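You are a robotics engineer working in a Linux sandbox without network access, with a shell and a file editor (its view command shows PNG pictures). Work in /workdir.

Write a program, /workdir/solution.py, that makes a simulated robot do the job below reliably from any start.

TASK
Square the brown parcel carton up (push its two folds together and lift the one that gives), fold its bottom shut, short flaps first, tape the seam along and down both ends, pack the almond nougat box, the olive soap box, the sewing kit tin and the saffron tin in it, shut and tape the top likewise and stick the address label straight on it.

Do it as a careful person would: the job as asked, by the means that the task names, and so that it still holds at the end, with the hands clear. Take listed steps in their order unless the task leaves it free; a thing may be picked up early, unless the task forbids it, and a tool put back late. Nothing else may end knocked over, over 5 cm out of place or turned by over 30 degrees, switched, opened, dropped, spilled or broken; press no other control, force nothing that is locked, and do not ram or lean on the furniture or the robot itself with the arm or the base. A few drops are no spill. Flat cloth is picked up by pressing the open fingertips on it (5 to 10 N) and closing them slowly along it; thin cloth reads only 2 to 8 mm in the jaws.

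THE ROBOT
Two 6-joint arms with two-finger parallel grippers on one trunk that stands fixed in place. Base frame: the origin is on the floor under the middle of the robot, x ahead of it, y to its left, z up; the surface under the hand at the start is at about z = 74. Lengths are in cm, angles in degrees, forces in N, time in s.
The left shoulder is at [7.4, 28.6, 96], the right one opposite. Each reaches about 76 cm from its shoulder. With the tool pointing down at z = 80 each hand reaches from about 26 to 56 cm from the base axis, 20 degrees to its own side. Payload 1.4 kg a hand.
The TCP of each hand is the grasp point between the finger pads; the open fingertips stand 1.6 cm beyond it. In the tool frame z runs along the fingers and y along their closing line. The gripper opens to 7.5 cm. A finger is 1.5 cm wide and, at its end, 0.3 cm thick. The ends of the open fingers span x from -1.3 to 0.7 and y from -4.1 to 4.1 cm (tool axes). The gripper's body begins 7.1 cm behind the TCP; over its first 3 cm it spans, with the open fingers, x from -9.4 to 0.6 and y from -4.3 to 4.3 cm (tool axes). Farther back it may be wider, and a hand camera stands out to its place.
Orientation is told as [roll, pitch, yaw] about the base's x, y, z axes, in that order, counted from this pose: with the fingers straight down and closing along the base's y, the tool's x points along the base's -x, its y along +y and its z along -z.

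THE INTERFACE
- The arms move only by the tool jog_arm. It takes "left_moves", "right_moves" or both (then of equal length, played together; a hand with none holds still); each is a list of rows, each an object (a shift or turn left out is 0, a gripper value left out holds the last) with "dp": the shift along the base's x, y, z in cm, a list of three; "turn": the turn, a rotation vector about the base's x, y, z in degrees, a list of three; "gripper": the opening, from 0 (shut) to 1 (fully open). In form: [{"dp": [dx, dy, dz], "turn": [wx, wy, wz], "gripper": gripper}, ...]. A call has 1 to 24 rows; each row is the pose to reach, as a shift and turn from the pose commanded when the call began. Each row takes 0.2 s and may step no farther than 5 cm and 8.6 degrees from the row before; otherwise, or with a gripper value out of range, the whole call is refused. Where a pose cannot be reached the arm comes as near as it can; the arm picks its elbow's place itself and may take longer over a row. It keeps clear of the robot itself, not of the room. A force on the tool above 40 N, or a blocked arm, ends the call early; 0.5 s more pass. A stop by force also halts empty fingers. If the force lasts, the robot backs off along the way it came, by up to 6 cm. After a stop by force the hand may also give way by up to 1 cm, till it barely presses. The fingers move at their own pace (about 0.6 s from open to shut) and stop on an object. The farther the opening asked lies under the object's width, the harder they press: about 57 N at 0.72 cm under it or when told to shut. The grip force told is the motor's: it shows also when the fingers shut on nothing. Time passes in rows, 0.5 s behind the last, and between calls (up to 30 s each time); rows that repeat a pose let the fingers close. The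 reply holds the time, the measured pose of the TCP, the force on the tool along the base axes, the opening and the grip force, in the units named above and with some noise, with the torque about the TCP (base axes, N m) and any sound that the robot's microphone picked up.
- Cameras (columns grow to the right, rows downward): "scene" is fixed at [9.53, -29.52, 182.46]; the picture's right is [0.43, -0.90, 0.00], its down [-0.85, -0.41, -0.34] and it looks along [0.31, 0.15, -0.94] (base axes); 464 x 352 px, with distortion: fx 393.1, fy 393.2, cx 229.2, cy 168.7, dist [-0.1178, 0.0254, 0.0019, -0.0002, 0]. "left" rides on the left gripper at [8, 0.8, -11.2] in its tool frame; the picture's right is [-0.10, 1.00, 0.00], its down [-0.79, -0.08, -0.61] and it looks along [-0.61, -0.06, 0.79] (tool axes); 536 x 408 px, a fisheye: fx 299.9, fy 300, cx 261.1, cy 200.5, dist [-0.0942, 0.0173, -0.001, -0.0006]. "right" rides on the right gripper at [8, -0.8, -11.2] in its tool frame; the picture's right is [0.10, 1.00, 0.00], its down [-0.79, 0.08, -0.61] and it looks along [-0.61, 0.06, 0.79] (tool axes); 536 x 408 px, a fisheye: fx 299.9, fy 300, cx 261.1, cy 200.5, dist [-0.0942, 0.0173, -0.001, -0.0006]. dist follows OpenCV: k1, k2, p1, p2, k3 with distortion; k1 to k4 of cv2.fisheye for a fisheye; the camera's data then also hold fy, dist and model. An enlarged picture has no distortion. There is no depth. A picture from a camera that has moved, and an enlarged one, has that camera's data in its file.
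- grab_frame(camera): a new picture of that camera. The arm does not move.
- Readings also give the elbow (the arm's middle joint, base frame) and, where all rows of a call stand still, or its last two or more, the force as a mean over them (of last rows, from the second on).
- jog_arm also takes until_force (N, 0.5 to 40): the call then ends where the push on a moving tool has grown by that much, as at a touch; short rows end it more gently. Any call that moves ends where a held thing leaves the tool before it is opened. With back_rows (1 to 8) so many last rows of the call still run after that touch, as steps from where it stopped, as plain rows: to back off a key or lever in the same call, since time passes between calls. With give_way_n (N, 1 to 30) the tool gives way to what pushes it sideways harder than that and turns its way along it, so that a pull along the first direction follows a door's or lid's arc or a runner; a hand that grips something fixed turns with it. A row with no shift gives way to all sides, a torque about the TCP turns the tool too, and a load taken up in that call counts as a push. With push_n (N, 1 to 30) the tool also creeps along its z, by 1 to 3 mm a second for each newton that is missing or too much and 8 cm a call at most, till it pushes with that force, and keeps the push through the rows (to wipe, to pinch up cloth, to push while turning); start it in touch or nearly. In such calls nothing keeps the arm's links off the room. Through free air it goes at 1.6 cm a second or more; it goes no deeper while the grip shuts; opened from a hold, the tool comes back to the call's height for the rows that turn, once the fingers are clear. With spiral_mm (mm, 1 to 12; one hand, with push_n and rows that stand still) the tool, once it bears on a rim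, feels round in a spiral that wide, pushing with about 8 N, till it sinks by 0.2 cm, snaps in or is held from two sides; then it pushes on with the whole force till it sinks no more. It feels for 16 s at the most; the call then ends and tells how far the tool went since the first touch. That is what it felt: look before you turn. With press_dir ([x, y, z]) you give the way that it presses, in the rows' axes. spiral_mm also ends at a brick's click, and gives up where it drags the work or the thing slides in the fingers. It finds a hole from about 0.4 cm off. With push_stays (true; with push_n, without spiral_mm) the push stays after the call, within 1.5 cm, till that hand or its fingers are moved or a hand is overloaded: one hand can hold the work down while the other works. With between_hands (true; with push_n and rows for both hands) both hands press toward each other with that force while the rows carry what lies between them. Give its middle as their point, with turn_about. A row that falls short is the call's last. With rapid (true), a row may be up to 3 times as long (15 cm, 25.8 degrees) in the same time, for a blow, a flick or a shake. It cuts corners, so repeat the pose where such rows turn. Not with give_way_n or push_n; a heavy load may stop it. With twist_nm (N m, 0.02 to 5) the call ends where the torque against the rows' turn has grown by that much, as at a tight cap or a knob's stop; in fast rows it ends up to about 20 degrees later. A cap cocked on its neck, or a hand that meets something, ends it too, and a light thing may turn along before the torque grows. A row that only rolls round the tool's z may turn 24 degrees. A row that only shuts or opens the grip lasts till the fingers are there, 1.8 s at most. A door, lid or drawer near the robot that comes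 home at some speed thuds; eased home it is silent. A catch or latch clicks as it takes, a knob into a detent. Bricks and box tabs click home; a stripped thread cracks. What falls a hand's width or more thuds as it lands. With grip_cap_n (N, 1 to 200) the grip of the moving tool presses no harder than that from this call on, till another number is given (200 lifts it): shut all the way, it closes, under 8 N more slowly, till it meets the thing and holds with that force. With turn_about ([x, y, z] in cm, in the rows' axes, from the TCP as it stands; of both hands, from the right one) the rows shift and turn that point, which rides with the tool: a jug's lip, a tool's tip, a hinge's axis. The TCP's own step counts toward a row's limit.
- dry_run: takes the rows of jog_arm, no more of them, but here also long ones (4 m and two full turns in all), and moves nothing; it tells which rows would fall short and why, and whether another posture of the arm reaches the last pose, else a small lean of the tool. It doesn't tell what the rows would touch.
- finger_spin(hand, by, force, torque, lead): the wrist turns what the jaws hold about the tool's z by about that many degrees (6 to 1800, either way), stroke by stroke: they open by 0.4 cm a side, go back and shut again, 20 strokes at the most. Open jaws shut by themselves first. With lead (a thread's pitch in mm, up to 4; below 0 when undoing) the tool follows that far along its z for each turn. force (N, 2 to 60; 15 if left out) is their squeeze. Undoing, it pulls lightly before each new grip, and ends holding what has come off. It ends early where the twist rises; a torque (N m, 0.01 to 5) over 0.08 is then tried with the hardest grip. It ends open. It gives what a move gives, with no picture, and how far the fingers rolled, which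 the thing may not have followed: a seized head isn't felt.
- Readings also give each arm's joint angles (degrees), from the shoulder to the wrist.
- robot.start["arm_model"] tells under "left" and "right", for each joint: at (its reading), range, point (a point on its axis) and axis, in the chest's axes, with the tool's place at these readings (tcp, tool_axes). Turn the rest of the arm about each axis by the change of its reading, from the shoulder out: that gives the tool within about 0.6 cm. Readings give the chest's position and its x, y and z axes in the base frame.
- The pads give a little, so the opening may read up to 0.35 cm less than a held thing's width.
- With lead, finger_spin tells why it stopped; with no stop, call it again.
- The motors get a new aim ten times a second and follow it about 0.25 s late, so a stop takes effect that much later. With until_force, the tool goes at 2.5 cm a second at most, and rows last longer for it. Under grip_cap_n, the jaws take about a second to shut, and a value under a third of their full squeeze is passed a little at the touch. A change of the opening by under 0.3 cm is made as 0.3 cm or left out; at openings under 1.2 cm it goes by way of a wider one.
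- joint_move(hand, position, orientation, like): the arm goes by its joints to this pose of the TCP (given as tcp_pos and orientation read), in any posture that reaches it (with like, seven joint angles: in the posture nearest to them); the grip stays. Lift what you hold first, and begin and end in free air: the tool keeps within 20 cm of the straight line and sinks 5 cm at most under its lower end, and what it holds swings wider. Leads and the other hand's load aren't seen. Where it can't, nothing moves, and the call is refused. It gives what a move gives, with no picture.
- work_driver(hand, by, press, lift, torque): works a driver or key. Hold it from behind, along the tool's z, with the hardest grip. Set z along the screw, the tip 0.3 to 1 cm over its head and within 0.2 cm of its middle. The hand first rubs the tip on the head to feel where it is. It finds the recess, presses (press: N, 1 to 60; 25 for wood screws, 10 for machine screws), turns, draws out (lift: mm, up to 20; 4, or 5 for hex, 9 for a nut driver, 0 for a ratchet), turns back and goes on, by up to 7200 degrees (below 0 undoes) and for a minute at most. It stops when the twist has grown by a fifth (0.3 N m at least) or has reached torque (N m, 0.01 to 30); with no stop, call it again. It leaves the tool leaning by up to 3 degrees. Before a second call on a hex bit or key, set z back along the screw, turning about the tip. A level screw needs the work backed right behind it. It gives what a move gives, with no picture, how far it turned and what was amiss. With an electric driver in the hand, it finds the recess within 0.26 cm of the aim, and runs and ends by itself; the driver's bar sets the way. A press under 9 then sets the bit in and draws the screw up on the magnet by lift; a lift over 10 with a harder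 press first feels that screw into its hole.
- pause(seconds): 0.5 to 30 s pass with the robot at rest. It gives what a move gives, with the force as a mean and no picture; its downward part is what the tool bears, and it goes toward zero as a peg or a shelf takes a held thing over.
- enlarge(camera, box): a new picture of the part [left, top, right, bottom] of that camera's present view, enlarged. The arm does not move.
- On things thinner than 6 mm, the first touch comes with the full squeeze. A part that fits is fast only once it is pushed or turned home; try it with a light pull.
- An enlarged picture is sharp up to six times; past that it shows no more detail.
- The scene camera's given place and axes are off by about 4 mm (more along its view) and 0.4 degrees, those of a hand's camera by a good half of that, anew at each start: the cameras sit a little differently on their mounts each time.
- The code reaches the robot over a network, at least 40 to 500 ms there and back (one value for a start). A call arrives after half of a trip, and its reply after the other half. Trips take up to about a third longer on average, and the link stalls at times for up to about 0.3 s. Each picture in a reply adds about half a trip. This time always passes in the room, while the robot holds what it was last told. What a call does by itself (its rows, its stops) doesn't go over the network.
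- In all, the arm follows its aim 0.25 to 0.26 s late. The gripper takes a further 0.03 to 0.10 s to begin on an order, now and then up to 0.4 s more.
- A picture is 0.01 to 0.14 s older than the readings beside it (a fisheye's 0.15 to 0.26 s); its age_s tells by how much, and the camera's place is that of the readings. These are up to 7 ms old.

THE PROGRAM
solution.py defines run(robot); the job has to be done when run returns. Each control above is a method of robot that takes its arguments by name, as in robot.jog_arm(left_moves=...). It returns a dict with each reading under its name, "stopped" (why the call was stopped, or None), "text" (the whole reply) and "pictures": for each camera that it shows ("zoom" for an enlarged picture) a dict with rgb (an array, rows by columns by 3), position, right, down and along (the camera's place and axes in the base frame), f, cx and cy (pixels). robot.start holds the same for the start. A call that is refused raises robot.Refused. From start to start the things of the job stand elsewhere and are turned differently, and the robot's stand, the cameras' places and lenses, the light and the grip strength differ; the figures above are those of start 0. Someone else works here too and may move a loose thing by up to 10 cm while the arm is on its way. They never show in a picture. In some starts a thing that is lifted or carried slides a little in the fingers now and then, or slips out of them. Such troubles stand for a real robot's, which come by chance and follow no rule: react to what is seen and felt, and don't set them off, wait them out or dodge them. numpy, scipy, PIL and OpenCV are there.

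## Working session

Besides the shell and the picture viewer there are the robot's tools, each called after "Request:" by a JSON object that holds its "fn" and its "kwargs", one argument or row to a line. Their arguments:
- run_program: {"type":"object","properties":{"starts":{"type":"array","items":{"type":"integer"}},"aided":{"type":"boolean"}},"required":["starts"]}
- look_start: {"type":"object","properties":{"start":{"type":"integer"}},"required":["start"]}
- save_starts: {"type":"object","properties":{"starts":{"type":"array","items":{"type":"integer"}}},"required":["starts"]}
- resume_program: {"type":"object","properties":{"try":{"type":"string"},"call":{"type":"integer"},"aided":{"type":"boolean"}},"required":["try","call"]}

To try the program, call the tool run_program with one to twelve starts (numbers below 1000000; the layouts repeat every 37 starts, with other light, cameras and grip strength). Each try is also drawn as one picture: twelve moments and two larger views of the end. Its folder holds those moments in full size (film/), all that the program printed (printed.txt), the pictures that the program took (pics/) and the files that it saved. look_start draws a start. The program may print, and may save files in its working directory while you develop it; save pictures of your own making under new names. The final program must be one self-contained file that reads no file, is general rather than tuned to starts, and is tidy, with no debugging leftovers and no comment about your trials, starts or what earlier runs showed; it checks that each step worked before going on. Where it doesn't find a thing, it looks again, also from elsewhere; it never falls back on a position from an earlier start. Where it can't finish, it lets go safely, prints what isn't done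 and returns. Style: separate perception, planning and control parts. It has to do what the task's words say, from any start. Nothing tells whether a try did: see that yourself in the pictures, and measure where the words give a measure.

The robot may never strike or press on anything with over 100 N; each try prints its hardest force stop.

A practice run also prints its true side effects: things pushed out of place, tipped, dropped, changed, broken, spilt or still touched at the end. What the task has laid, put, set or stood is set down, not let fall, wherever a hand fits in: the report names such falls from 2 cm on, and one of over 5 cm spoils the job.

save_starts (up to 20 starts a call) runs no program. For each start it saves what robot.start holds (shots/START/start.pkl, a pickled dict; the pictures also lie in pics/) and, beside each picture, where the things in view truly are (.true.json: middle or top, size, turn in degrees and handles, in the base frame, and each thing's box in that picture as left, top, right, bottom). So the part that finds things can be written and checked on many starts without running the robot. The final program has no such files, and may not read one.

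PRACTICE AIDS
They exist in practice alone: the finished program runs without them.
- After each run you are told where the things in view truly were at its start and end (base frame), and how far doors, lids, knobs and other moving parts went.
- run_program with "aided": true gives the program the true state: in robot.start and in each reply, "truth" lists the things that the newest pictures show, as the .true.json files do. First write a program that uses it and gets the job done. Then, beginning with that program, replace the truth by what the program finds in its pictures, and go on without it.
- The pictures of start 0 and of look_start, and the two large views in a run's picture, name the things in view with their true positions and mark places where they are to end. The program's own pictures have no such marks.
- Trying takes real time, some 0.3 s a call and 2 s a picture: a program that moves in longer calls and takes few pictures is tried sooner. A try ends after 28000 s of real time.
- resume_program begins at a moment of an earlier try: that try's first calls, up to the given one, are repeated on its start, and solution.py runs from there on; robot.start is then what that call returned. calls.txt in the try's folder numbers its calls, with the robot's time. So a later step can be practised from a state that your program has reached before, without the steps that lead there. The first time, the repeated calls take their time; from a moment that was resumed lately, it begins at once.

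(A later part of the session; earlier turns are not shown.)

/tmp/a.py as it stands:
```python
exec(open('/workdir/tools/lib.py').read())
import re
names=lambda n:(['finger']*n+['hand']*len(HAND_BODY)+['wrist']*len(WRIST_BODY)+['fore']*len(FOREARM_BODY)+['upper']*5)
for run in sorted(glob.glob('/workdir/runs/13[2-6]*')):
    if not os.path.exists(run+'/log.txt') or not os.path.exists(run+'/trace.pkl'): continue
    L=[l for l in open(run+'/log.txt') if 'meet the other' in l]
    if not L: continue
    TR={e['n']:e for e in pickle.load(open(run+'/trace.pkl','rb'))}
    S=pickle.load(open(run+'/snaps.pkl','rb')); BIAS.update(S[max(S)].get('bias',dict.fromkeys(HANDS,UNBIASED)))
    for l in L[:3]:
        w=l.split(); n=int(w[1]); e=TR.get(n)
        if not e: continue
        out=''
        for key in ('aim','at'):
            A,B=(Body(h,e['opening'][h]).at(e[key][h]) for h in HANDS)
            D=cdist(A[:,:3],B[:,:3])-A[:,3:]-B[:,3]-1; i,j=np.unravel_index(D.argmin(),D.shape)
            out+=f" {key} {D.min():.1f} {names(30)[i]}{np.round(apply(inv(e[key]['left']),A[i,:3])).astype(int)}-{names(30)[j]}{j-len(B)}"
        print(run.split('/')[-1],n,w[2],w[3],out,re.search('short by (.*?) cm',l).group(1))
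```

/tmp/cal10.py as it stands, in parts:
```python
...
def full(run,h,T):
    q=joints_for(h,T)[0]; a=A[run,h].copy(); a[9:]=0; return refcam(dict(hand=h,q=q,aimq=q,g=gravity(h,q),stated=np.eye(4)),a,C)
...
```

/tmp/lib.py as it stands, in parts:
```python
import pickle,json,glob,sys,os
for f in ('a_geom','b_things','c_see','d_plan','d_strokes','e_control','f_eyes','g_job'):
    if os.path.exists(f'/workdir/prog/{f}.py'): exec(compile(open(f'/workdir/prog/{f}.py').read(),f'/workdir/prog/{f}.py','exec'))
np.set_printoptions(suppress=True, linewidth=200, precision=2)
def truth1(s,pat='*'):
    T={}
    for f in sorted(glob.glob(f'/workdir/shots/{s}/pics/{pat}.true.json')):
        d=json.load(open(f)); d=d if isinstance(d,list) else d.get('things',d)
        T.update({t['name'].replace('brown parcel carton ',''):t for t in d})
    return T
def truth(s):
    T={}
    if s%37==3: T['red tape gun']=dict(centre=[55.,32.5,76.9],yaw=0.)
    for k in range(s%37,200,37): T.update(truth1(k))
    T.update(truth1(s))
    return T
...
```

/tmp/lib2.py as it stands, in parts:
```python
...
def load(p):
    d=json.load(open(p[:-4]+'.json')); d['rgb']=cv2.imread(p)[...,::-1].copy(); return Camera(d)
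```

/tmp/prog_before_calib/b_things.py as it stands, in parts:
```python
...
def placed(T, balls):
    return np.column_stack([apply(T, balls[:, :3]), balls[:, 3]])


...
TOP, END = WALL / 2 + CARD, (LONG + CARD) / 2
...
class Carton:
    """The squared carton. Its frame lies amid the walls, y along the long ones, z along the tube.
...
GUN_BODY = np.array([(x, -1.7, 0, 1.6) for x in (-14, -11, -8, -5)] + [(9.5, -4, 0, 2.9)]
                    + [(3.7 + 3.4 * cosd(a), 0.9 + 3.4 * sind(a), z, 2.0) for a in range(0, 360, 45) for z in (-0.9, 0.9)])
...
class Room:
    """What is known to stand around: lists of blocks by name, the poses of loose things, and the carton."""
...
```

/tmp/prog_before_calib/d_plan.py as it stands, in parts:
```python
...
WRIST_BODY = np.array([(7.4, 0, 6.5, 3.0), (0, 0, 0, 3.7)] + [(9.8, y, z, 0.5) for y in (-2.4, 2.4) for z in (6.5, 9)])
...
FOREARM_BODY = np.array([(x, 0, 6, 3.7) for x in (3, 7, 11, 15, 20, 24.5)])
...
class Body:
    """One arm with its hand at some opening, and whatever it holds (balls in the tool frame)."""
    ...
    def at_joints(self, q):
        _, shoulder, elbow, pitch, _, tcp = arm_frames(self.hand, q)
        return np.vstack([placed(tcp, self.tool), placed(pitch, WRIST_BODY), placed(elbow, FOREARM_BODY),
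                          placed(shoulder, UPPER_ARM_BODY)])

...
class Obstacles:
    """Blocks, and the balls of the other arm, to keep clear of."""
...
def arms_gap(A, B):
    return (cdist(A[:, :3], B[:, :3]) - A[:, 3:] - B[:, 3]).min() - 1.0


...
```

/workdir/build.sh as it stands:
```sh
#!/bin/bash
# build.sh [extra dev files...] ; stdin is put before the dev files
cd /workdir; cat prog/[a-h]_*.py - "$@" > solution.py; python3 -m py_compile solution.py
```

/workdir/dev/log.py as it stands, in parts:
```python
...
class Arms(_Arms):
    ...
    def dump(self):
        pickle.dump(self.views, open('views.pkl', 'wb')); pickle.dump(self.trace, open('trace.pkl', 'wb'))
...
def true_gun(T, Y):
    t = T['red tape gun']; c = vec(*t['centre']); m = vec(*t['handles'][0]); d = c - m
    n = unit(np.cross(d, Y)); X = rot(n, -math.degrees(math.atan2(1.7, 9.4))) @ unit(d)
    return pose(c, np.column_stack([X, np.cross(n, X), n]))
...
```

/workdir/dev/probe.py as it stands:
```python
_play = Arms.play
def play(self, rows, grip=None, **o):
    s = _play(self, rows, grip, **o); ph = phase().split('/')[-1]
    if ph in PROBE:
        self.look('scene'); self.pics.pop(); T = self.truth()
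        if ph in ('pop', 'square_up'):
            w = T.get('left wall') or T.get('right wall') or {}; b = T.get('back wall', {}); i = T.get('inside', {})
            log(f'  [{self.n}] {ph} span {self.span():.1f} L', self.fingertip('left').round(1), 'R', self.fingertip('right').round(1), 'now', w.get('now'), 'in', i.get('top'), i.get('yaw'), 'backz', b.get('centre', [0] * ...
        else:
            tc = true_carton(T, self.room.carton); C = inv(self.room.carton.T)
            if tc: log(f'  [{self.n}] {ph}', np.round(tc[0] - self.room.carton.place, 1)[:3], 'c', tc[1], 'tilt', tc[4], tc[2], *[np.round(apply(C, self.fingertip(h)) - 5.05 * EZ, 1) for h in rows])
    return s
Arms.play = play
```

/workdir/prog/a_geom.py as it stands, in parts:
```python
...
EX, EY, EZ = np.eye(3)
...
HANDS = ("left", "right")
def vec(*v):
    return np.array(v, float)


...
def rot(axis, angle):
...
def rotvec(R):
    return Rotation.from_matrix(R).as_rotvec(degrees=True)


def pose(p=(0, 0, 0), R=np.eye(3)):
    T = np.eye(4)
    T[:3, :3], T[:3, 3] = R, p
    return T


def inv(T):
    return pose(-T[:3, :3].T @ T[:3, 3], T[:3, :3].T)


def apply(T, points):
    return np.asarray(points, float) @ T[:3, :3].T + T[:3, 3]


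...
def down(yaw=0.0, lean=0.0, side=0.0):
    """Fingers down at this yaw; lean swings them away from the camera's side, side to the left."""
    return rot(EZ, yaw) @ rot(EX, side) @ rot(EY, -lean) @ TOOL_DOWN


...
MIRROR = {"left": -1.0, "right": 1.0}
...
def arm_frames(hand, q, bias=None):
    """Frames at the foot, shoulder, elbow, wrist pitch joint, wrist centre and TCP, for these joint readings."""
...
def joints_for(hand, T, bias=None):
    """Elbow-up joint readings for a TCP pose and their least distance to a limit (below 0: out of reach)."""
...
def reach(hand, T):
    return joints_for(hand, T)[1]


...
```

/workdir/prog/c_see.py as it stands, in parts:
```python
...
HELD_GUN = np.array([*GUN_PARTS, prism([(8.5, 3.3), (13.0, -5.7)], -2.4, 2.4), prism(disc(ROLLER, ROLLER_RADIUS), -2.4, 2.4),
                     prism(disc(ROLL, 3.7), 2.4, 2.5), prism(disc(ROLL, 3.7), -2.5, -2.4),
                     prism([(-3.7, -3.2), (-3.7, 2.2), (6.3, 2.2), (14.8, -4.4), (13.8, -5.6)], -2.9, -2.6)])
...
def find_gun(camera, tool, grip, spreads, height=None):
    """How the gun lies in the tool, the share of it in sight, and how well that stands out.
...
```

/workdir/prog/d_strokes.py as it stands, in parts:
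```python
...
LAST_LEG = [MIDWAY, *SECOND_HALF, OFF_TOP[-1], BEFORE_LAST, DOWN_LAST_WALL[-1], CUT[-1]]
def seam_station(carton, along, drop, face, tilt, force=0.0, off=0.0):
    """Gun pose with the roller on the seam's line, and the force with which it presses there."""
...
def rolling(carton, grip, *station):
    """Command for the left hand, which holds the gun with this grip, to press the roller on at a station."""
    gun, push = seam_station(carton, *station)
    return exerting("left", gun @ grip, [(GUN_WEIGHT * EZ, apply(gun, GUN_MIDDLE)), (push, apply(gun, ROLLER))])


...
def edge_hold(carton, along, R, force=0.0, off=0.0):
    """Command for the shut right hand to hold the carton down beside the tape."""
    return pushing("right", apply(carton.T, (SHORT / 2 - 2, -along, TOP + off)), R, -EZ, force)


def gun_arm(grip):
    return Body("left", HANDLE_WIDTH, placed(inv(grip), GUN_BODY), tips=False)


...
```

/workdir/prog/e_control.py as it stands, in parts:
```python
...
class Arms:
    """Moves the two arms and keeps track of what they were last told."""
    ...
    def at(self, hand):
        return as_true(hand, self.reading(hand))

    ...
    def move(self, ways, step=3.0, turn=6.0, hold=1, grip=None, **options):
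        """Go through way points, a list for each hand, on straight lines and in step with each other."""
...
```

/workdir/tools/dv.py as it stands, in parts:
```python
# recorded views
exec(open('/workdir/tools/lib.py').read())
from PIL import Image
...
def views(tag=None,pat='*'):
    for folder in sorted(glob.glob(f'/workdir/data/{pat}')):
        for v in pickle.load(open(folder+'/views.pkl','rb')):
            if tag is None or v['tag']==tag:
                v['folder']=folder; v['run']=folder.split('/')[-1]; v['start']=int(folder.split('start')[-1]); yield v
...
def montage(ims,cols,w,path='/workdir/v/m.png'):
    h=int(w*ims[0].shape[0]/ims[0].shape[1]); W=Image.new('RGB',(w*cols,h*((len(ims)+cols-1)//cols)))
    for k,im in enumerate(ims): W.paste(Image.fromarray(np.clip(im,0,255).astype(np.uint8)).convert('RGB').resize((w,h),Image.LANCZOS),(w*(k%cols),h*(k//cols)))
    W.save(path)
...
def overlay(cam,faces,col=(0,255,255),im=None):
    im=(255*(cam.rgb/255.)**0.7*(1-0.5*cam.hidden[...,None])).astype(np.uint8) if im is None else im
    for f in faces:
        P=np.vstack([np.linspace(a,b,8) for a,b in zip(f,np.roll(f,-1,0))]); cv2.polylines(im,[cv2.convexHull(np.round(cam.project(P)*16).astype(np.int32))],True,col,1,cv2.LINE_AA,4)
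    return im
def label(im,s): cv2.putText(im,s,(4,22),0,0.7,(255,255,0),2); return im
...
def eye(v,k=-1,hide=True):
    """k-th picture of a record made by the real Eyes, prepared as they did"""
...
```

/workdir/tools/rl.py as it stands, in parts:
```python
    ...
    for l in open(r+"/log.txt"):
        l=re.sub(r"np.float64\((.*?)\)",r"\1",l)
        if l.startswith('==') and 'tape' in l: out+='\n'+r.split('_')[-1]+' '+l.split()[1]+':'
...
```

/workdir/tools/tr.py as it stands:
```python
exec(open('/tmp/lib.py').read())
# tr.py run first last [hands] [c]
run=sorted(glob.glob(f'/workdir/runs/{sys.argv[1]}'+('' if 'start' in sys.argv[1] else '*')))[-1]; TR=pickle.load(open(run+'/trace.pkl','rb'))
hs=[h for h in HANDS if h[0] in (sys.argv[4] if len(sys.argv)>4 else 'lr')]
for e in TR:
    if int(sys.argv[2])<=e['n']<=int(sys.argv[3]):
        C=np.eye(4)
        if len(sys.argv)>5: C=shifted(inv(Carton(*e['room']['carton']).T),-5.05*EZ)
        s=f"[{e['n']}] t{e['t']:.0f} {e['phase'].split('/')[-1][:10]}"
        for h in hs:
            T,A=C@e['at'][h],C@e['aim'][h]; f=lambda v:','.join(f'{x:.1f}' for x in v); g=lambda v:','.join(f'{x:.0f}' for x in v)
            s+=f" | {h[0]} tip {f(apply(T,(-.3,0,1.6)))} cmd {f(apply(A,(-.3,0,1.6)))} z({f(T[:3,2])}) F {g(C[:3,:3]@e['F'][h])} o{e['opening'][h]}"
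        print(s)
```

```bash
cd /workdir; export OMP_NUM_THREADS=1 OPENBLAS_NUM_THREADS=1; sed -n 161,166p runs/132_start16/calls.txt;  grep -n "SHORT" runs/132_start16/log.txt | cut -c1-160 | head -4; python3 tools/tr.py 132_start16 160 167 lr;  python3 tools/tr.py 136_start47 190 195 lr
```

```text
161 374.1 s jog_arm
162 374.2 s grab_frame
163 378.8 s jog_arm
164 378.9 s grab_frame
165 379.9 s jog_arm
166 380.1 s grab_frame
46:  SHORT 163 roll/roll left  row 19 (row 19: the arm would meet the other arm; short by 0.9 cm and 1.0 degrees)
48:  SHORT 165 roll/roll left  row 1 (row 1: the arm would meet the other arm; short by 1.0 cm and 1.0 degrees)
50:  SHORT 167 roll/roll left  row 1 (row 1: the arm would meet the other arm; short by 1.0 cm and 1.0 degrees)
52:  SHORT 169 roll/roll left  row 1 (row 1: the arm would meet the other arm; short by 1.5 cm and 2.0 degrees)
[160] t370 tape_seam | l tip 55.0,11.6,112.2 cmd 54.3,11.5,115.0 z(0.7,-0.7,0.1) F 5,-0,-4 o2.19 | r tip 46.5,-2.4,92.8 cmd 46.5,-4.5,87.5 z(-0.1,0.7,-0.7) F -7,-1,9 o0.0
[161] t374 roll | l tip 44.1,1.9,113.5 cmd 41.8,-0.2,116.9 z(0.7,-0.7,0.0) F 5,3,-3 o2.19 | r tip 46.3,-2.6,92.8 cmd 46.5,-4.5,87.5 z(-0.1,0.7,-0.7) F -1,-1,10 o0.0
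[163] t379 roll | l tip 31.5,-9.8,107.8 cmd 31.9,-9.9,111.4 z(0.6,-0.7,-0.1) F 1,7,-4 o2.19 | r tip 46.6,-3.2,92.7 cmd 46.5,-4.5,87.5 z(-0.1,0.7,-0.7) F -0,-2,11 o0.0
[165] t380 roll | l tip 31.5,-9.8,107.8 cmd 31.9,-9.9,111.4 z(0.6,-0.7,-0.1) F 0,6,-5 o2.19 | r tip 46.6,-3.2,92.7 cmd 46.5,-4.5,87.5 z(-0.1,0.7,-0.7) F -1,-3,12 o0.0
[167] t381 roll | l tip 31.5,-9.8,107.8 cmd 31.9,-10.0,111.4 z(0.6,-0.7,-0.1) F 0,6,-5 o2.19 | r tip 46.6,-3.2,92.7 cmd 46.5,-4.5,87.5 z(-0.1,0.7,-0.7) F -0,-3,11 o0.0
[190] t577 roll | l tip 29.2,-12.3,115.6 cmd 28.8,-12.5,114.4 z(0.7,-0.7,-0.1) F 0,3,0 o2.18 | r tip 42.1,-7.4,93.3 cmd 39.9,-9.0,87.7 z(0.4,0.9,-0.3) F -0,0,11 o0.0
[192] t580 roll | l tip 25.3,-16.9,113.7 cmd 24.8,-17.2,113.6 z(0.7,-0.7,-0.1) F -0,4,-0 o2.18 | r tip 42.1,-7.4,93.3 cmd 39.9,-9.0,87.7 z(0.4,0.9,-0.3) F -0,1,12 o0.0
[193] t582 roll | l tip 23.0,-19.1,114.1 cmd 23.1,-18.8,116.7 z(0.7,-0.7,-0.1) F 0,4,-5 o2.18 | r tip 42.1,-7.4,93.3 cmd 39.9,-9.0,87.7 z(0.4,0.9,-0.3) F 0,2,11 o0.0
[194] t584 roll | l tip 21.7,-20.4,109.9 cmd 21.9,-20.2,111.8 z(0.7,-0.7,-0.1) F 0,-1,-2 o2.18 | r tip 42.1,-7.4,93.3 cmd 39.9,-9.0,87.7 z(0.4,0.9,-0.3) F -1,0,12 o0.0
[195] t587 roll | l tip 23.3,-18.6,107.3 cmd 25.6,-16.3,107.8 z(0.8,-0.7,-0.1) F -3,-4,-3 o2.18 | r tip 42.1,-7.4,93.3 cmd 39.9,-9.0,87.7 z(0.4,0.9,-0.3) F 0,1,11 o0.0
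```

```bash
cd /workdir; export OMP_NUM_THREADS=1 OPENBLAS_NUM_THREADS=1; python3 - <<'E'
s=open('/tmp/a.py').read()
s=s.replace("A,B=(Body(h,e['opening'][h]).at(e[key][h]) for h in HANDS)","A,B=(Body(h,e['opening'][h]).at(e[key][h]) for h in HANDS); A=placed(e[key]['left']@inv(pose((-9.5,-1.3,0.2),rot(EY,-7))),GUN_BODY)").replace("{names(30)[i]}","gun").replace("for l in L[:3]","for l in L[:1]")
exec(s)
E
```

```text
132_start16 163 roll/roll left  aim 4.5 gun[-4  0  0]-fore-11 at 5.5 gun[-4  0  0]-upper-1 0.9
132_start22 150 sight/travel left  aim 9.7 gun[-4  0  0]-fore-9 at 9.5 gun[-4  0  0]-fore-9 1.7
132_start31 188 roll/roll left  aim 1.6 gun[-2  0  0]-upper-1 at 0.0 gun[-4  0  0]-upper-2 0.8
132_start35 163 roll/roll left  aim 4.5 gun[-4  0  0]-fore-11 at 4.9 gun[-4  0  0]-upper-1 0.4
132_start7 166 roll/roll left  aim 4.5 gun[-4  0  0]-fore-11 at 4.0 gun[-4  0  0]-upper-1 0.9
132_start9 344 twist_in/travel right  aim 19.1 gun[-4  0  0]-finger-74 at 18.1 gun[-4  0  0]-finger-74 0.4
133_start22 177 roll/roll left  aim -0.2 gun[-4  0  0]-fore-10 at -0.0 gun[-4  0  0]-fore-9 0.9
133_start47 169 roll/roll left  aim 0.5 gun[-4  0  0]-upper-1 at 1.4 gun[-4  0  0]-upper-2 0.8
134_start41 229 last_wall/roll left  aim 0.4 gun[-4  0  0]-fore-11 at 1.1 gun[-4  0  0]-fore-10 0.9
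134_start44 145 last_wall/roll left  aim 2.4 gun[-4  0  0]-upper-1 at 2.6 gun[19 -3 -3]-hand-18 0.6
134_start54 172 last_wall/roll left  aim 1.1 gun[-4  0  0]-upper-1 at 2.0 gun[-4  0  0]-fore-10 0.4
136_start44 184 last_wall/roll left  aim 0.6 gun[-4  0  0]-fore-11 at 0.8 gun[-4  0  0]-fore-10 0.6
136_start47 193 last_wall/roll left  aim 1.2 gun[-4  0  0]-fore-10 at 1.0 gun[-4  0  0]-fore-10 1.0
136_start54 216 lay/roll left  aim -1.4 gun[-4  0  0]-fore-10 at -0.3 gun[-4  0  0]-fore-9 0.5
```

```bash
cd /workdir; grep -l dry_run runs/*/calls.txt | head; grep -rn "dry_run" src dev tools 2>/dev/null | cut -c1-200 | head
```

```text
runs/040_start10/calls.txt
runs/049_start7/calls.txt
runs/069_start7/calls.txt
runs/102_start7/calls.txt
src/dev0.py:202:    r = a.robot.dry_run(**args); a.n += 1
```

```bash
cd /workdir; export OMP_NUM_THREADS=1 OPENBLAS_NUM_THREADS=1; cat > /tmp/gen.py <<'E'
exec(open('/workdir/tools/lib.py').read())
rng=np.random.default_rng(1); P=[]
G=pose((-9.5,-1.3,0.2),rot(EY,-7)); trunk=Obstacles(Room().things['trunk'])
def rand_pose(h):
    while True:
        T=pose((rng.uniform(15,55),-MIRROR[h]*rng.uniform(-15,45),rng.uniform(82,120)),down(rng.uniform(-70,70),rng.uniform(0,90),rng.uniform(-50,50)))
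        q,s=joints_for(h,T)
        if s>6: return q
def own(h,q):
    B=Body(h,2.2).at_joints(q); return arms_gap(B[:-11],B[-5:]),trunk.gap(B[:-5])
def gap(ql,qr): return arms_gap(Body('left',2.2).at_joints(ql),Body('right',2.2).at_joints(qr))
def line(h,qa,qb,measure,far,near):
    qs=[qa+(qb-qa)*t for t in np.linspace(0,1,120)]; g=np.array([measure(q) for q in qs])
    if g[0]<far or g.min()>near: return None
    k1=np.argmax(g<=near); k0=np.argmax(g<=far)
    return [qa]+[qs[k0]+(qs[k1]-qs[k0])*t for t in np.linspace(0,1,23)]
while len(P)<110:   # taping
    c=Carton((rng.uniform(39,48),rng.uniform(-8,5),rng.uniform(-60,-42),90),90,rng.choice((0,90)))
    R=down(20+rng.uniform(-50,50),rng.uniform(5,60),rng.uniform(20,65)); qr,s=joints_for('right',edge_hold(c,rng.uniform(-4,7),R,12))
    tilt=rng.uniform(25,50); drop=rng.uniform(-3,6)
    (qa,sa),(qb,sb)=(joints_for('left',seam_station(c,a,drop,90,tilt)[0]@G) for a in (-8,END+10))
    if min(s,sa,sb)<2: continue
    L=line('left',qa,qb,lambda q:gap(q,qr),10,-3)
    if L and min(min(own('left',q)) for q in L[::4])>2: P.append(('tape',dict(left=L,right=[qr]*24)))
while len(P)<300:
    qr,qa,qb=rand_pose('right'),rand_pose('left'),rand_pose('left')
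    if gap(qb,qr)>-3 or min(own('right',qr))<4: continue
    L=line('left',qa,qb,lambda q:gap(q,qr),10,-3)
    if L and min(min(own('left',q)) for q in L[::4])>4: P.append(('two',dict(left=L,right=[qr]*24)))
ql=joints_for('left',pose((30,40,110),down(20,20)))[0]
for kind,k,count in (('own',0,370),('trunk',1,450)):
  while len(P)<count:
    qa=rand_pose('right'); T=pose((rng.uniform(2,28),rng.uniform(-55,0),rng.uniform(78,105)),down(rng.uniform(-90,90),rng.uniform(-10,70),rng.uniform(-50,50))); qb,s=joints_for('right',T)
    if s<2 or own('right',qb)[k]>-3: continue
    L=line('right',qa,qb,lambda q:own('right',q)[k],6,-3)
    if L and min(own('right',q)[1-k] for q in L[::2])>2: P.append((kind,dict(left=[ql]*24,right=L)))
P=[(k,{h:np.round([v[0],v[1],v[-1]],2).tolist() for h,v in d.items()}) for k,d in P]
open('/workdir/dev/probe.py','w').write('PROBES='+repr(P)+'''
import pickle
def run(robot):
    arms=Arms(robot,Room()); out=[]
    arms.move({'left':[pose((33,28,112),down(0,30))],'right':[pose((33,-28,112),down(0,30))]},grip=dict.fromkeys(HANDS,2.2))
    for kind,d in PROBES:
        moves={}
        for h,(a,b,c) in d.items():
            A=arms.aim[h]; qs=[vec(*a)]+list(np.linspace(b,c,23))
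            moves[h+'_moves']=[dict(dp=(T-A)[:3,3].tolist(),turn=rotvec((T@inv(A))[:3,:3]).tolist()) for T in (arm_frames(h,q)[-1] for q in qs)]
        try: r=robot.dry_run(**moves)['text']
        except robot.Refused as e: r='REFUSED '+str(e)
        out.append((kind,d,r))
    pickle.dump(out,open('probes.pkl','wb'))
''')
E
time python3 /tmp/gen.py; echo "" | ./build.sh dev/probe.py
```

```text
real	1m10.833s
user	1m8.599s
sys	0m0.104s
```

Request:
{"fn": "run_program", "kwargs": {
  "starts": [0],
  "aided": true
}}

```text
start 0: the program ran to its end; ended at 99 s after 451 calls; force stops 0; side effects: none; picture: runs/137_start0/film.png
truly, at the start (base frame, cm): almond nougat box middle [30.5, -40.1, 75.3], turned 96.0 degrees; brown parcel carton inside top [31.8, 2.1, 82.8], turned -75.0 degrees; olive soap box middle [43.8, -31.6, 75.7], turned -84.0 degrees; sewing kit tin middle [55.1, -31.7, 75.2], turned -89.0 degrees; saffron tin middle [59.0, -43.3, 75.2], turned 84.0 degrees; address label middle [46.9, 41.8, 81.5], turned -83.0 degrees; brown parcel carton left bottom flap middle [26.6, 4.4, 74.9], turned to 0.0 degrees (shut 90.0, open 0.0); brown parcel carton front bottom flap middle [27.1, 0.9, 74.2], turned to 0.0 degrees (shut 90.0, open 0.0); brown parcel carton left wall middle [35.2, 6.7, 74.9], turned to 2.0 degrees (shut 90.0, open 0.0); brown parcel carton left top flap middle [43.9, 9.0, 74.9], turned to 0.0 degrees (shut 90.0, open 0.0); softener insert middle [37.5, -53.6, 75.9], turned -87.0 degrees; brown parcel carton back bottom flap middle [31.4, -15.5, 75.2], turned to 0.0 degrees (shut 90.0, open 0.0); brown parcel carton front top flap middle [45.2, 5.7, 74.2], turned to 0.0 degrees (shut 90.0, open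 0.0); brown parcel carton back wall middle [40.5, -13.1, 75.2], turned to 178.0 degrees (shut 90.0, open 0.0); drawer front panel middle [33.3, -70.0, 77.6], turned -90.0 degrees; brown parcel carton right bottom flap middle [32.7, -18.8, 74.5], turned to -0.0 degrees (shut 90.0, open 0.0)
truly, at the end (base frame, cm): almond nougat box middle [30.5, -40.1, 75.3], turned 96.0 degrees; brown parcel carton inside top [31.8, 2.1, 82.8], turned -75.0 degrees; olive soap box middle [43.8, -31.6, 75.7], turned -84.0 degrees; sewing kit tin middle [55.1, -31.7, 75.2], turned -89.0 degrees; saffron tin middle [59.0, -43.3, 75.2], turned 84.0 degrees; address label middle [46.9, 41.8, 81.5], turned -83.0 degrees; red tape gun middle [44.6, 26.6, 76.9], turned 4.0 degrees; brown parcel carton back bottom flap middle [31.4, -15.5, 75.2], turned to 0.0 degrees (shut 90.0, open 0.0); brown parcel carton back wall middle [40.5, -13.1, 75.2], turned to 178.0 degrees (shut 90.0, open 0.0); label feeder middle [49.5, 42.1, 77.7], turned -83.0 degrees; brown parcel carton left wall middle [35.2, 6.7, 74.9], turned to 2.0 degrees (shut 90.0, open 0.0); brown parcel carton left top flap middle [43.9, 9.0, 74.9], turned to 0.0 degrees (shut 90.0, open 0.0); brown parcel carton back top flap middle [49.6, -10.7, 75.2], turned to 0.0 degrees (shut 90.0, open 0.0); brown parcel carton left bottom flap middle [26.6, 4.4, 74.9], turned to 0.0 degrees (shut 90.0, open 0.0)
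truly, parts that move: brown parcel carton left bottom flap turns from 90 (shut) to 0 (open) degrees: 0 at the start, 0 to 0 on the way, 0 at the end; brown parcel carton front bottom flap turns from 90 (shut) to 0 (open) degrees: 0 at the start, 0 to 0 on the way, 0 at the end; brown parcel carton left wall turns from 90 (shut) to 0 (open) degrees: 2 at the start, 2 to 2 on the way, 2 at the end; brown parcel carton left top flap turns from 90 (shut) to 0 (open) degrees: 0 at the start, 0 to 0 on the way, 0 at the end; brown parcel carton back bottom flap turns from 90 (shut) to 0 (open) degrees: 0 at the start, 0 to 0 on the way, 0 at the end; brown parcel carton front top flap turns from 90 (shut) to 0 (open) degrees: 0 at the start, 0 to 0 on the way, 0 at the end; brown parcel carton back wall turns from 90 (shut) to 0 (open) degrees: 178 at the start, 178 to 178 on the way, 178 at the end; brown parcel carton right bottom flap turns from 90 (shut) to 0 (open) degrees: -0 at the start, -0 to -0 on the way, -0 at the end
```

```bash
cd /workdir; export OMP_NUM_THREADS=1 OPENBLAS_NUM_THREADS=1; python3 - <<'E'
import pickle
P=pickle.load(open('runs/137_start0/probes.pkl','rb'))
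for k in (0,120,310,400): print(P[k][0],P[k][2][:900],'\n')
E
```

```text
tape left hand would fall short: row 20, 21, 22, 23, 24 (row 20: the arm would meet the other arm; short by 0.7 cm and 0.0 degrees; another posture of the arm reaches the last pose) 

two left hand would fall short: row 21, 22, 23, 24 (row 21: the arm would meet the other arm; short by 0.5 cm and 0.0 degrees; another posture of the arm reaches the last pose) 

own right hand would fall short: row 17, 18, 19, 20, 21, 22, 23, 24 (row 17: the arm would meet the robot's body; short by 0.6 cm and 1.0 degrees; no clear posture reaches the last pose from here; it does with the tool turned by [15.0, 1.0, 3.0] degrees about the base axes) 

trunk every row is in reach 
```

```bash
cd /workdir; export OMP_NUM_THREADS=1 OPENBLAS_NUM_THREADS=1; cat > /tmp/pr.py <<'E'
exec(open('/workdir/tools/lib.py').read())
import re
P=pickle.load(open('/workdir/runs/137_start0/probes.pkl','rb')); D=[]
for kind,d,r in P:
    m=re.search(r'\(row (\d+): (.*?); short by ([\d.]+)',r)
    if r.startswith('REF') or (m and int(m.group(1))==1): continue
    row=int(m.group(1)) if m else 25
    q={h:np.linspace(v[1],v[2],23)[min(max(row-3,0),22)] for h,v in d.items()}
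    D.append((kind,row,m.group(2)[-14:] if m else '',q))
E
cat > /tmp/a.py <<'E'
exec(open('/tmp/pr.py').read())
print(collections.Counter((k,w,r==2) for k,r,w,q in D))
names=['finger']*30+['hand']*22+['wrist2']*2+['cam']*3+['wrist']*len(WRIST_BODY)+['fore']*len(FOREARM_BODY)+['upper']*5
S=collections.defaultdict(list)
for kind,row,w,q in D:
    A,B=(Body(h,2.2).at_joints(q[h]) for h in HANDS)
    if kind in('tape','two') and (row==25 or 'other' in w):
        M=cdist(A[:,:3],B[:,:3])-A[:,3:]-B[:,3]-1; i,j=np.unravel_index(M.argmin(),M.shape); S[kind,*sorted((names[i],names[j]))].append(round(M.min(),1))
    if kind=='own':
        M=cdist(B[:-11,:3],B[-5:,:3])-B[:-11,3:]-B[-5:,3]-1; i,j=np.unravel_index(M.argmin(),M.shape); S[kind,names[i],j,w].append(round(M.min(),1))
    if kind=='trunk':
        o=Obstacles(Room().things['trunk']); g=[o.gap(B[i:i+1]) for i in range(len(B)-5)]; S[kind,names[np.argmin(g)],w].append(round(min(g),1))
for k,v in sorted(S.items(),key=str): print(k,len(v),np.percentile(v,(0,25,50,75,100)).round(1))
E
python3 /tmp/a.py
```

```text
Counter({('two', ' the other arm', False): 179, ('tape', ' the other arm', False): 110, ('own', "e robot's body", False): 70, ('trunk', "e robot's body", False): 69, ('two', '', False): 11, ('trunk', '', False): 9, ('trunk', ' the shoulder)', True): 1, ('trunk', "e robot's body", True): 1})
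('own', 'cam', np.int64(0), "e robot's body") 35 [-2.1 -0.9 -0.3 -0.   0.6]
('own', 'cam', np.int64(1), "e robot's body") 24 [-1.7 -1.2 -1.  -0.5  0.4]
('own', 'finger', np.int64(0), "e robot's body") 7 [-0.7 -0.6 -0.5 -0.4 -0.3]
('own', 'hand', np.int64(0), "e robot's body") 4 [-0.9 -0.6 -0.5 -0.4 -0.3]
('tape', 'finger', 'fore') 69 [-1.4 -0.5  0.5  1.9  4.1]
('tape', 'finger', 'upper') 33 [-1.6 -0.7 -0.4  0.3  2.2]
('tape', 'finger', 'wrist') 1 [0.7 0.7 0.7 0.7 0.7]
('tape', 'fore', 'hand') 4 [-1.3 -0.   0.6  0.8  1.2]
('tape', 'hand', 'upper') 3 [-0.8 -0.4  0.1  0.2  0.3]
('trunk', 'cam', "e robot's body") 27 [-1.5 -0.8 -0.6 -0.5 -0.1]
('trunk', 'cam', '') 1 [-3.1 -3.1 -3.1 -3.1 -3.1]
('trunk', 'finger', "e robot's body") 38 [-2.8 -0.6 -0.4 -0.2  5.9]
('trunk', 'finger', ' the shoulder)') 1 [5.9 5.9 5.9 5.9 5.9]
('trunk', 'finger', '') 8 [-3.3 -3.2 -3.2 -3.2 -3.1]
('trunk', 'wrist', "e robot's body") 4 [-1.  -0.9 -0.8 -0.6 -0.5]
('trunk', 'wrist2', "e robot's body") 1 [-0.1 -0.1 -0.1 -0.1 -0.1]
('two', 'cam', 'cam') 2 [-3.  -2.6 -2.2 -1.7 -1.3]
('two', 'cam', 'finger') 10 [-2.3 -1.9 -1.7 -1.3  0.6]
('two', 'cam', 'fore') 4 [-1.9 -1.2 -0.8 -0.4  0. ]
('two', 'cam', 'hand') 7 [-3.2 -3.1 -3.  -2.6 -1.7]
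('two', 'cam', 'wrist') 6 [-1.4 -1.  -0.6 -0.2  0.7]
('two', 'cam', 'wrist2') 10 [-3.1 -2.1 -1.9 -1.2  0.2]
('two', 'finger', 'fore') 10 [-1.  -0.3  0.1  0.7  2.9]
('two', 'finger', 'hand') 16 [-2.4 -1.7 -1.4 -1.1 -0.2]
('two', 'finger', 'wrist') 23 [-1.2 -0.7 -0.1  0.6  1.1]
('two', 'finger', 'wrist2') 20 [-3.4 -1.9 -0.9 -0.3  1.7]
('two', 'fore', 'hand') 4 [0.1 0.1 0.3 1.1 3. ]
('two', 'fore', 'wrist') 5 [-1.2  0.   0.9  0.9  0.9]
('two', 'fore', 'wrist2') 1 [2.1 2.1 2.1 2.1 2.1]
('two', 'hand', 'hand') 11 [-3.1 -2.6 -2.3 -2.2 -1.1]
('two', 'hand', 'upper') 1 [0.8 0.8 0.8 0.8 0.8]
('two', 'hand', 'wrist') 20 [-1.8 -1.  -0.8 -0.4  0.9]
('two', 'hand', 'wrist2') 9 [-3.1 -2.5 -1.5  0.2  0.9]
('two', 'upper', 'wrist') 1 [3.8 3.8 3.8 3.8 3.8]
('two', 'wrist', 'wrist') 17 [-1.4 -0.8 -0.4  0.2  1.9]
('two', 'wrist', 'wrist2') 13 [-2.4 -1.5 -1.  -0.6  1.3]
```

```bash
cd /workdir; export OMP_NUM_THREADS=1 OPENBLAS_NUM_THREADS=1; cat > /tmp/a.py <<'E'
exec(open('/tmp/pr.py').read())
from PIL import Image
im=np.full((420,1400,3),255,np.uint8); S=14
def dot(k,u,v,c,r=2,t=-1): cv2.circle(im,(int(200+700*k+S*u),int(260-S*v)),int(r),c,t)
for b in FOREARM_BODY: dot(0,b[0],b[2],(200,200,200),S*(b[3]+1),1); dot(1,b[0],b[1],(200,200,200),S*(b[3]+1),1)
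dot(0,0,0,(200,200,255),S*5.2,1); dot(1,0,0,(200,200,255),S*5.2,1)
for kind,row,w,q in D:
    if kind in('tape','two') and 'other' in w:
        A,B=(Body(h,2.2).at_joints(q[h]) for h in HANDS); M=cdist(A[:,:3],B[:,:3])-A[:,3:]-B[:,3]-1; i,j=np.unravel_index(M.argmin(),M.shape)
        if j>=len(B)-11 and i<52:
            p=apply(inv(arm_frames('right',q['right'])[2]),A[i,:3]); g=M.min(); c=(255,0,0) if g>2 else (230,160,0) if g>0.7 else (0,120,0)
            dot(0,p[0],p[2],c,3); dot(1,p[0],p[1],c,3)
            if g>2: print(kind,np.round(p,1),round(g,1),np.round(q['right']))
Image.fromarray(im).save('/workdir/v/m.png')
E
python3 /tmp/a.py
```

```text
tape [6.  6.8 9.5] 2.9 [ 22.  22. 127. -12.  77.  63.]
tape [10.9  4.6 11.7] 2.6 [ 20.  16. 146. -32.  82.  61.]
tape [ 8.1  5.6 11.3] 3.0 [ 10.   5. 159. -37.  78.  56.]
tape [6.2 6.9 3.1] 2.7 [  2.  46.  71.  66.  38. -42.]
tape [ 4.4  6.5 11.8] 4.1 [ 19.  38. 153. -65.  95.  66.]
tape [ 7.   5.9 10.7] 2.8 [ 17.  26. 123. -14.  66.  47.]
tape [7.2 6.2 8.9] 2.0 [ 18.  31. 136. -30.  84.  48.]
tape [12.3  7.2  9.4] 3.3 [  0.  19. 124.   2.  36.  15.]
tape [10.6  5.3 11. ] 2.5 [  9.  14. 134. -12.  59.  32.]
tape [4.5 5.9 0.7] 2.2 [  2.  35.  87.  64.  42. -35.]
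tape [ 8.3  5.2 11.4] 2.8 [ 16.  23. 134. -27.  70.  50.]
tape [6.6 7.7 8.9] 3.4 [  0.  14. 129.   2.  43.  15.]
tape [ 7.   5.8 10.8] 2.7 [ 10.  21. 124.  -6.  60.  30.]
tape [2.5 8.3 7.9] 3.8 [  8.  22. 137. -33.  54.  54.]
tape [12.5  5.8 10.5] 2.6 [ 15.  37. 101.   6.  56.  52.]
tape [7.2 6.8 9.1] 2.6 [ 15.  16. 142. -26.  76.  63.]
tape [12.6  7.   6.8] 2.4 [ 7. 43. 82. 31. 39. -2.]
tape [10.8  6.1 10.7] 2.9 [  5.  32. 108.   3.  39.  18.]
```

View /workdir/v/m.png

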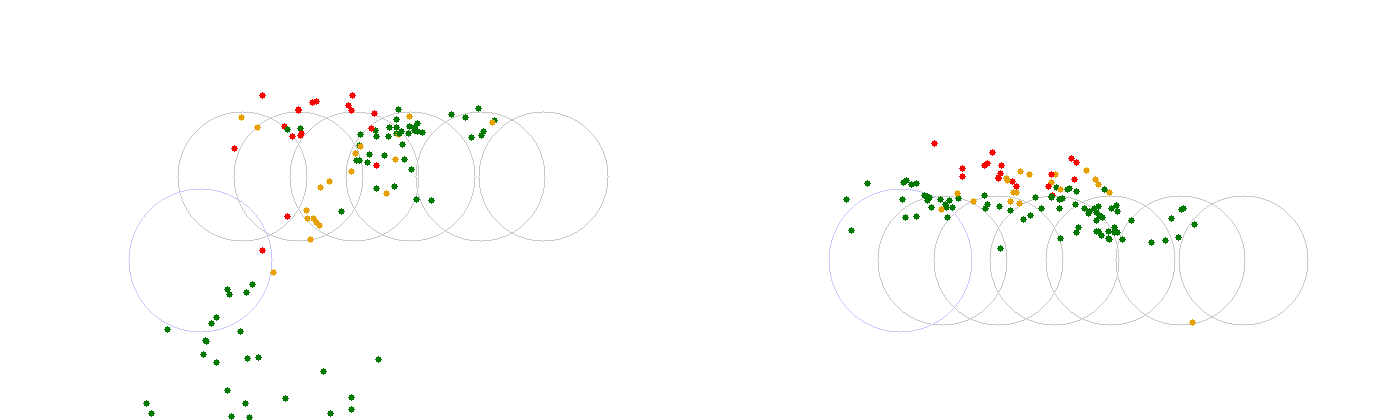

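```bash
cd /workdir; export OMP_NUM_THREADS=1 OPENBLAS_NUM_THREADS=1; cat > /tmp/a.py <<'E'
exec(open('/tmp/pr.py').read())
def gaps():
    g=[]
    for kind,row,w,q in D:
        if kind=='tape': g.append(arms_gap(*(Body(h,2.2).at_joints(q[h]) for h in HANDS)))
    return np.array(g)
def setm(v):
    global FOREARM_BODY
    FOREARM_BODY=np.array([(3,0,v[0],v[1]),(7,0,v[2],v[3]),(11,0,v[4],v[5]),(15,0,6,v[6]),(20,0,6,3.7),(24.5,0,6,3.7)])
def f(v): setm(v); return np.r_[gaps()+0.5,0.2*(v-(6,4,6,4,6,4,4))]
r=optimize.least_squares(f,vec(6,5,6,5,6,5,4),diff_step=0.02); print(r.x); setm(r.x); print(np.percentile(gaps(),(0,10,50,90,100)))
G=pose((-9.5,-1.3,0.2),rot(EY,-7))
for lower in (0,90):
  for p in ((42,2,-46),(42,2,-52),(42,5,-46),(40,2,-46),(44,2,-46),(42,-3,-52),(41,-7,-58),(46,-5,-49),(46,-5,-56)):
    c=Carton((*p,90),90,lower); bare=Body('left',2.2,tips=True)
    sw=np.vstack([bare.at(rolling(c,G,*s)) for s in LAST_LEG]); gun=np.vstack([gun_arm(G).at(seam_station(c,*s)[0]@G) for s in LAST_LEG]); out=[]
    for along in (-4,0,4,7,10):
      for yaw in (-30,-10,10,30,50):
        for lean in (0,20,40,60):
          for side in (35,50,65,75):
            T=edge_hold(c,along,down(yaw,lean,side),12); T0=edge_hold(c,along,down(yaw,lean,side))
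            if min(reach('right',T),reach('right',T0))<3: continue
            out.append((round(min(arms_gap(sw,Body('right').at(T)),arms_gap(gun,Body('right').at(T0))+2),1),along,yaw,lean,side))
    out.sort(reverse=True); print(lower,p,[tuple(map(float,o)) for o in out[:3]], max(o for o in out if o[1]<=4 and o[4]<=65))
E
python3 /tmp/a.py | sed 's/np.float64//g; s/\.0,/,/g; s/\.0)/)/g'
```

```text
[5.32 7.43 6.   4.   4.97 4.64 3.24]
[-2.6  -1.32 -0.52  0.41  1.42]
0 (42, 2, -46) [(2.5, 10, 50, 40, 75), (2.3, 10, 30, 20, 75), (2.3, 10, 10, 0, 75)] ((1.9), -4, 10, 0, 65)
0 (42, 2, -52) [(5, 10, 50, 40, 75), (4.9, 10, 30, 20, 75), (4.9, 10, 10, 0, 75)] ((4.5), -4, 10, 0, 65)
0 (42, 5, -46) [(3.9, 10, 50, 40, 75), (3.8, 10, 30, 20, 75), (3.8, 10, 10, 0, 75)] ((3.1), -4, 50, 40, 65)
0 (40, 2, -46) [(2.7, 10, 50, 40, 75), (2.5, 10, 30, 20, 75), (2.5, 10, 10, 0, 75)] ((1.4), -4, 50, 40, 65)
0 (44, 2, -46) [(2.8, 10, 50, 40, 75), (2.7, 0, 30, 20, 75), (2.7, 0, 10, 0, 75)] ((2), 0, 10, 0, 65)
0 (42, -3, -52) [(3.3, -4, 50, 40, 75), (3.2, -4, 30, 20, 75), (3.2, -4, 10, 0, 75)] ((2.2), -4, 10, 0, 65)
0 (41, -7, -58) [(3, -4, 50, 40, 65), (2.9, -4, 30, 20, 65), (2.6, 4, 50, 40, 65)] ((3), -4, 50, 40, 65)
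0 (46, -5, -49) [(-0.2, 10, 50, 60, 75), (-0.3, 10, 30, 40, 75), (-0.3, 10, 10, 20, 75)] ((-1.2), 4, 10, 0, 50)
0 (46, -5, -56) [(2.9, 4, 30, 20, 65), (2.3, 10, 50, 60, 75), (2.3, 10, 30, 40, 75)] ((2.9), 4, 30, 20, 65)
90 (42, 2, -46) [(3.7, 10, 30, 40, 50), (3.4, 10, 50, 60, 50), (3.3, 10, 30, 40, 65)] ((2.3), 4, 30, 40, 35)
90 (42, 2, -52) [(5.2, 10, 30, 40, 50), (5, 10, 50, 60, 75), (5, 10, 50, 60, 50)] ((3.8), 4, 50, 60, 65)
90 (42, 5, -46) [(4.6, 10, 50, 60, 65), (4.6, 10, 30, 40, 65), (4.5, 10, 10, 20, 75)] ((3.1), 4, 30, 40, 50)
90 (40, 2, -46) [(3.4, 10, 30, 40, 50), (3.1, 10, 50, 60, 50), (2.9, 10, 10, 20, 50)] ((2.1), 4, 30, 40, 35)
90 (44, 2, -46) [(3.3, 10, 10, 20, 65), (3.2, 10, 30, 40, 65), (3.1, 10, -10, 0, 65)] ((1.5), 4, 30, 40, 50)
90 (42, -3, -52) [(2.5, 10, 30, 40, 35), (2.4, 10, 50, 60, 35), (2.1, 10, 30, 60, 50)] ((0.6), 4, 50, 60, 35)
90 (41, -7, -58) [(1.5, 10, 30, 60, 75), (1.5, 10, 30, 20, 75), (1.5, 10, 10, 0, 75)] ((0.8), -4, 50, 40, 65)
90 (46, -5, -49) [(0.8, 10, 50, 60, 50), (0.7, 10, -10, 20, 65), (0.6, 10, 50, 60, 35)] ((-0.6), 4, 50, 60, 35)
90 (46, -5, -56) [(3.3, 10, 50, 60, 35), (3.1, 10, 30, 40, 35), (3, 10, 10, 40, 65)] ((1.2), 4, 50, 60, 35)
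```

```bash
cd /workdir; export OMP_NUM_THREADS=1 OPENBLAS_NUM_THREADS=1; cat > /tmp/a.py <<'E'
exec(open('/workdir/tools/dv.py').read())
ims=[]
for v in list(views('gun_grip','136*'))[:6]:
    cam=eye(v); tool=v['at']['left']; G=true_gun(v['truth'],tool[:3,1]); t=inv(G)@tool
    g,s,c=find_gun(cam,tool,pose((-9.5,-1.6,0.2),rot(EY,-7)),vec(2,0.1,0.3,1,7,1))
    print(v['run'],g[:3,3],rotvec(g[:3,:3]),t[:3,3],rotvec(t[:3,:3]),round(s,2),round(c,2))
    ims.append(label(overlay(cam,apply(tool@inv(g),HELD_GUN)),v['run']))
montage(ims,3,536)
E
python3 /tmp/a.py
```

```text
136_start35 [-8.31 -1.63 -0.17] [ 0.09  6.01 -0.95] [-8.92 -1.55 -0.23] [-0.   -0.   -0.81] 0.71 0.28
136_start39 [-9.6  -1.7  -0.46] [  0.01 -11.93   0.  ] [-9.88 -1.53 -0.02] [  0.06 -10.84   0.63] 0.83 0.25
136_start44 [-9.5  -1.71 -0.37] [-0.02 -8.48 -0.03] [-9.71 -1.55  0.14] [-0.03 -7.55 -0.39] 0.73 0.33
136_start47 [-9.51 -1.65 -0.45] [-0.13  2.84 -0.46] [-9.25 -1.5   0.18] [-0.02  3.64  0.63] 0.67 0.49
136_start54 [-9.47 -1.7  -0.33] [ 0.   -7.42 -0.36] [-9.23 -1.33  0.67] [ 0.   -5.56  0.01] 0.73 0.35
136_start54 [-9.66 -1.68 -0.5 ] [ -0.07 -10.07  -0.24] [-9.34 -1.34  0.44] [ 0.02 -8.42  0.29] 0.73 0.34
```

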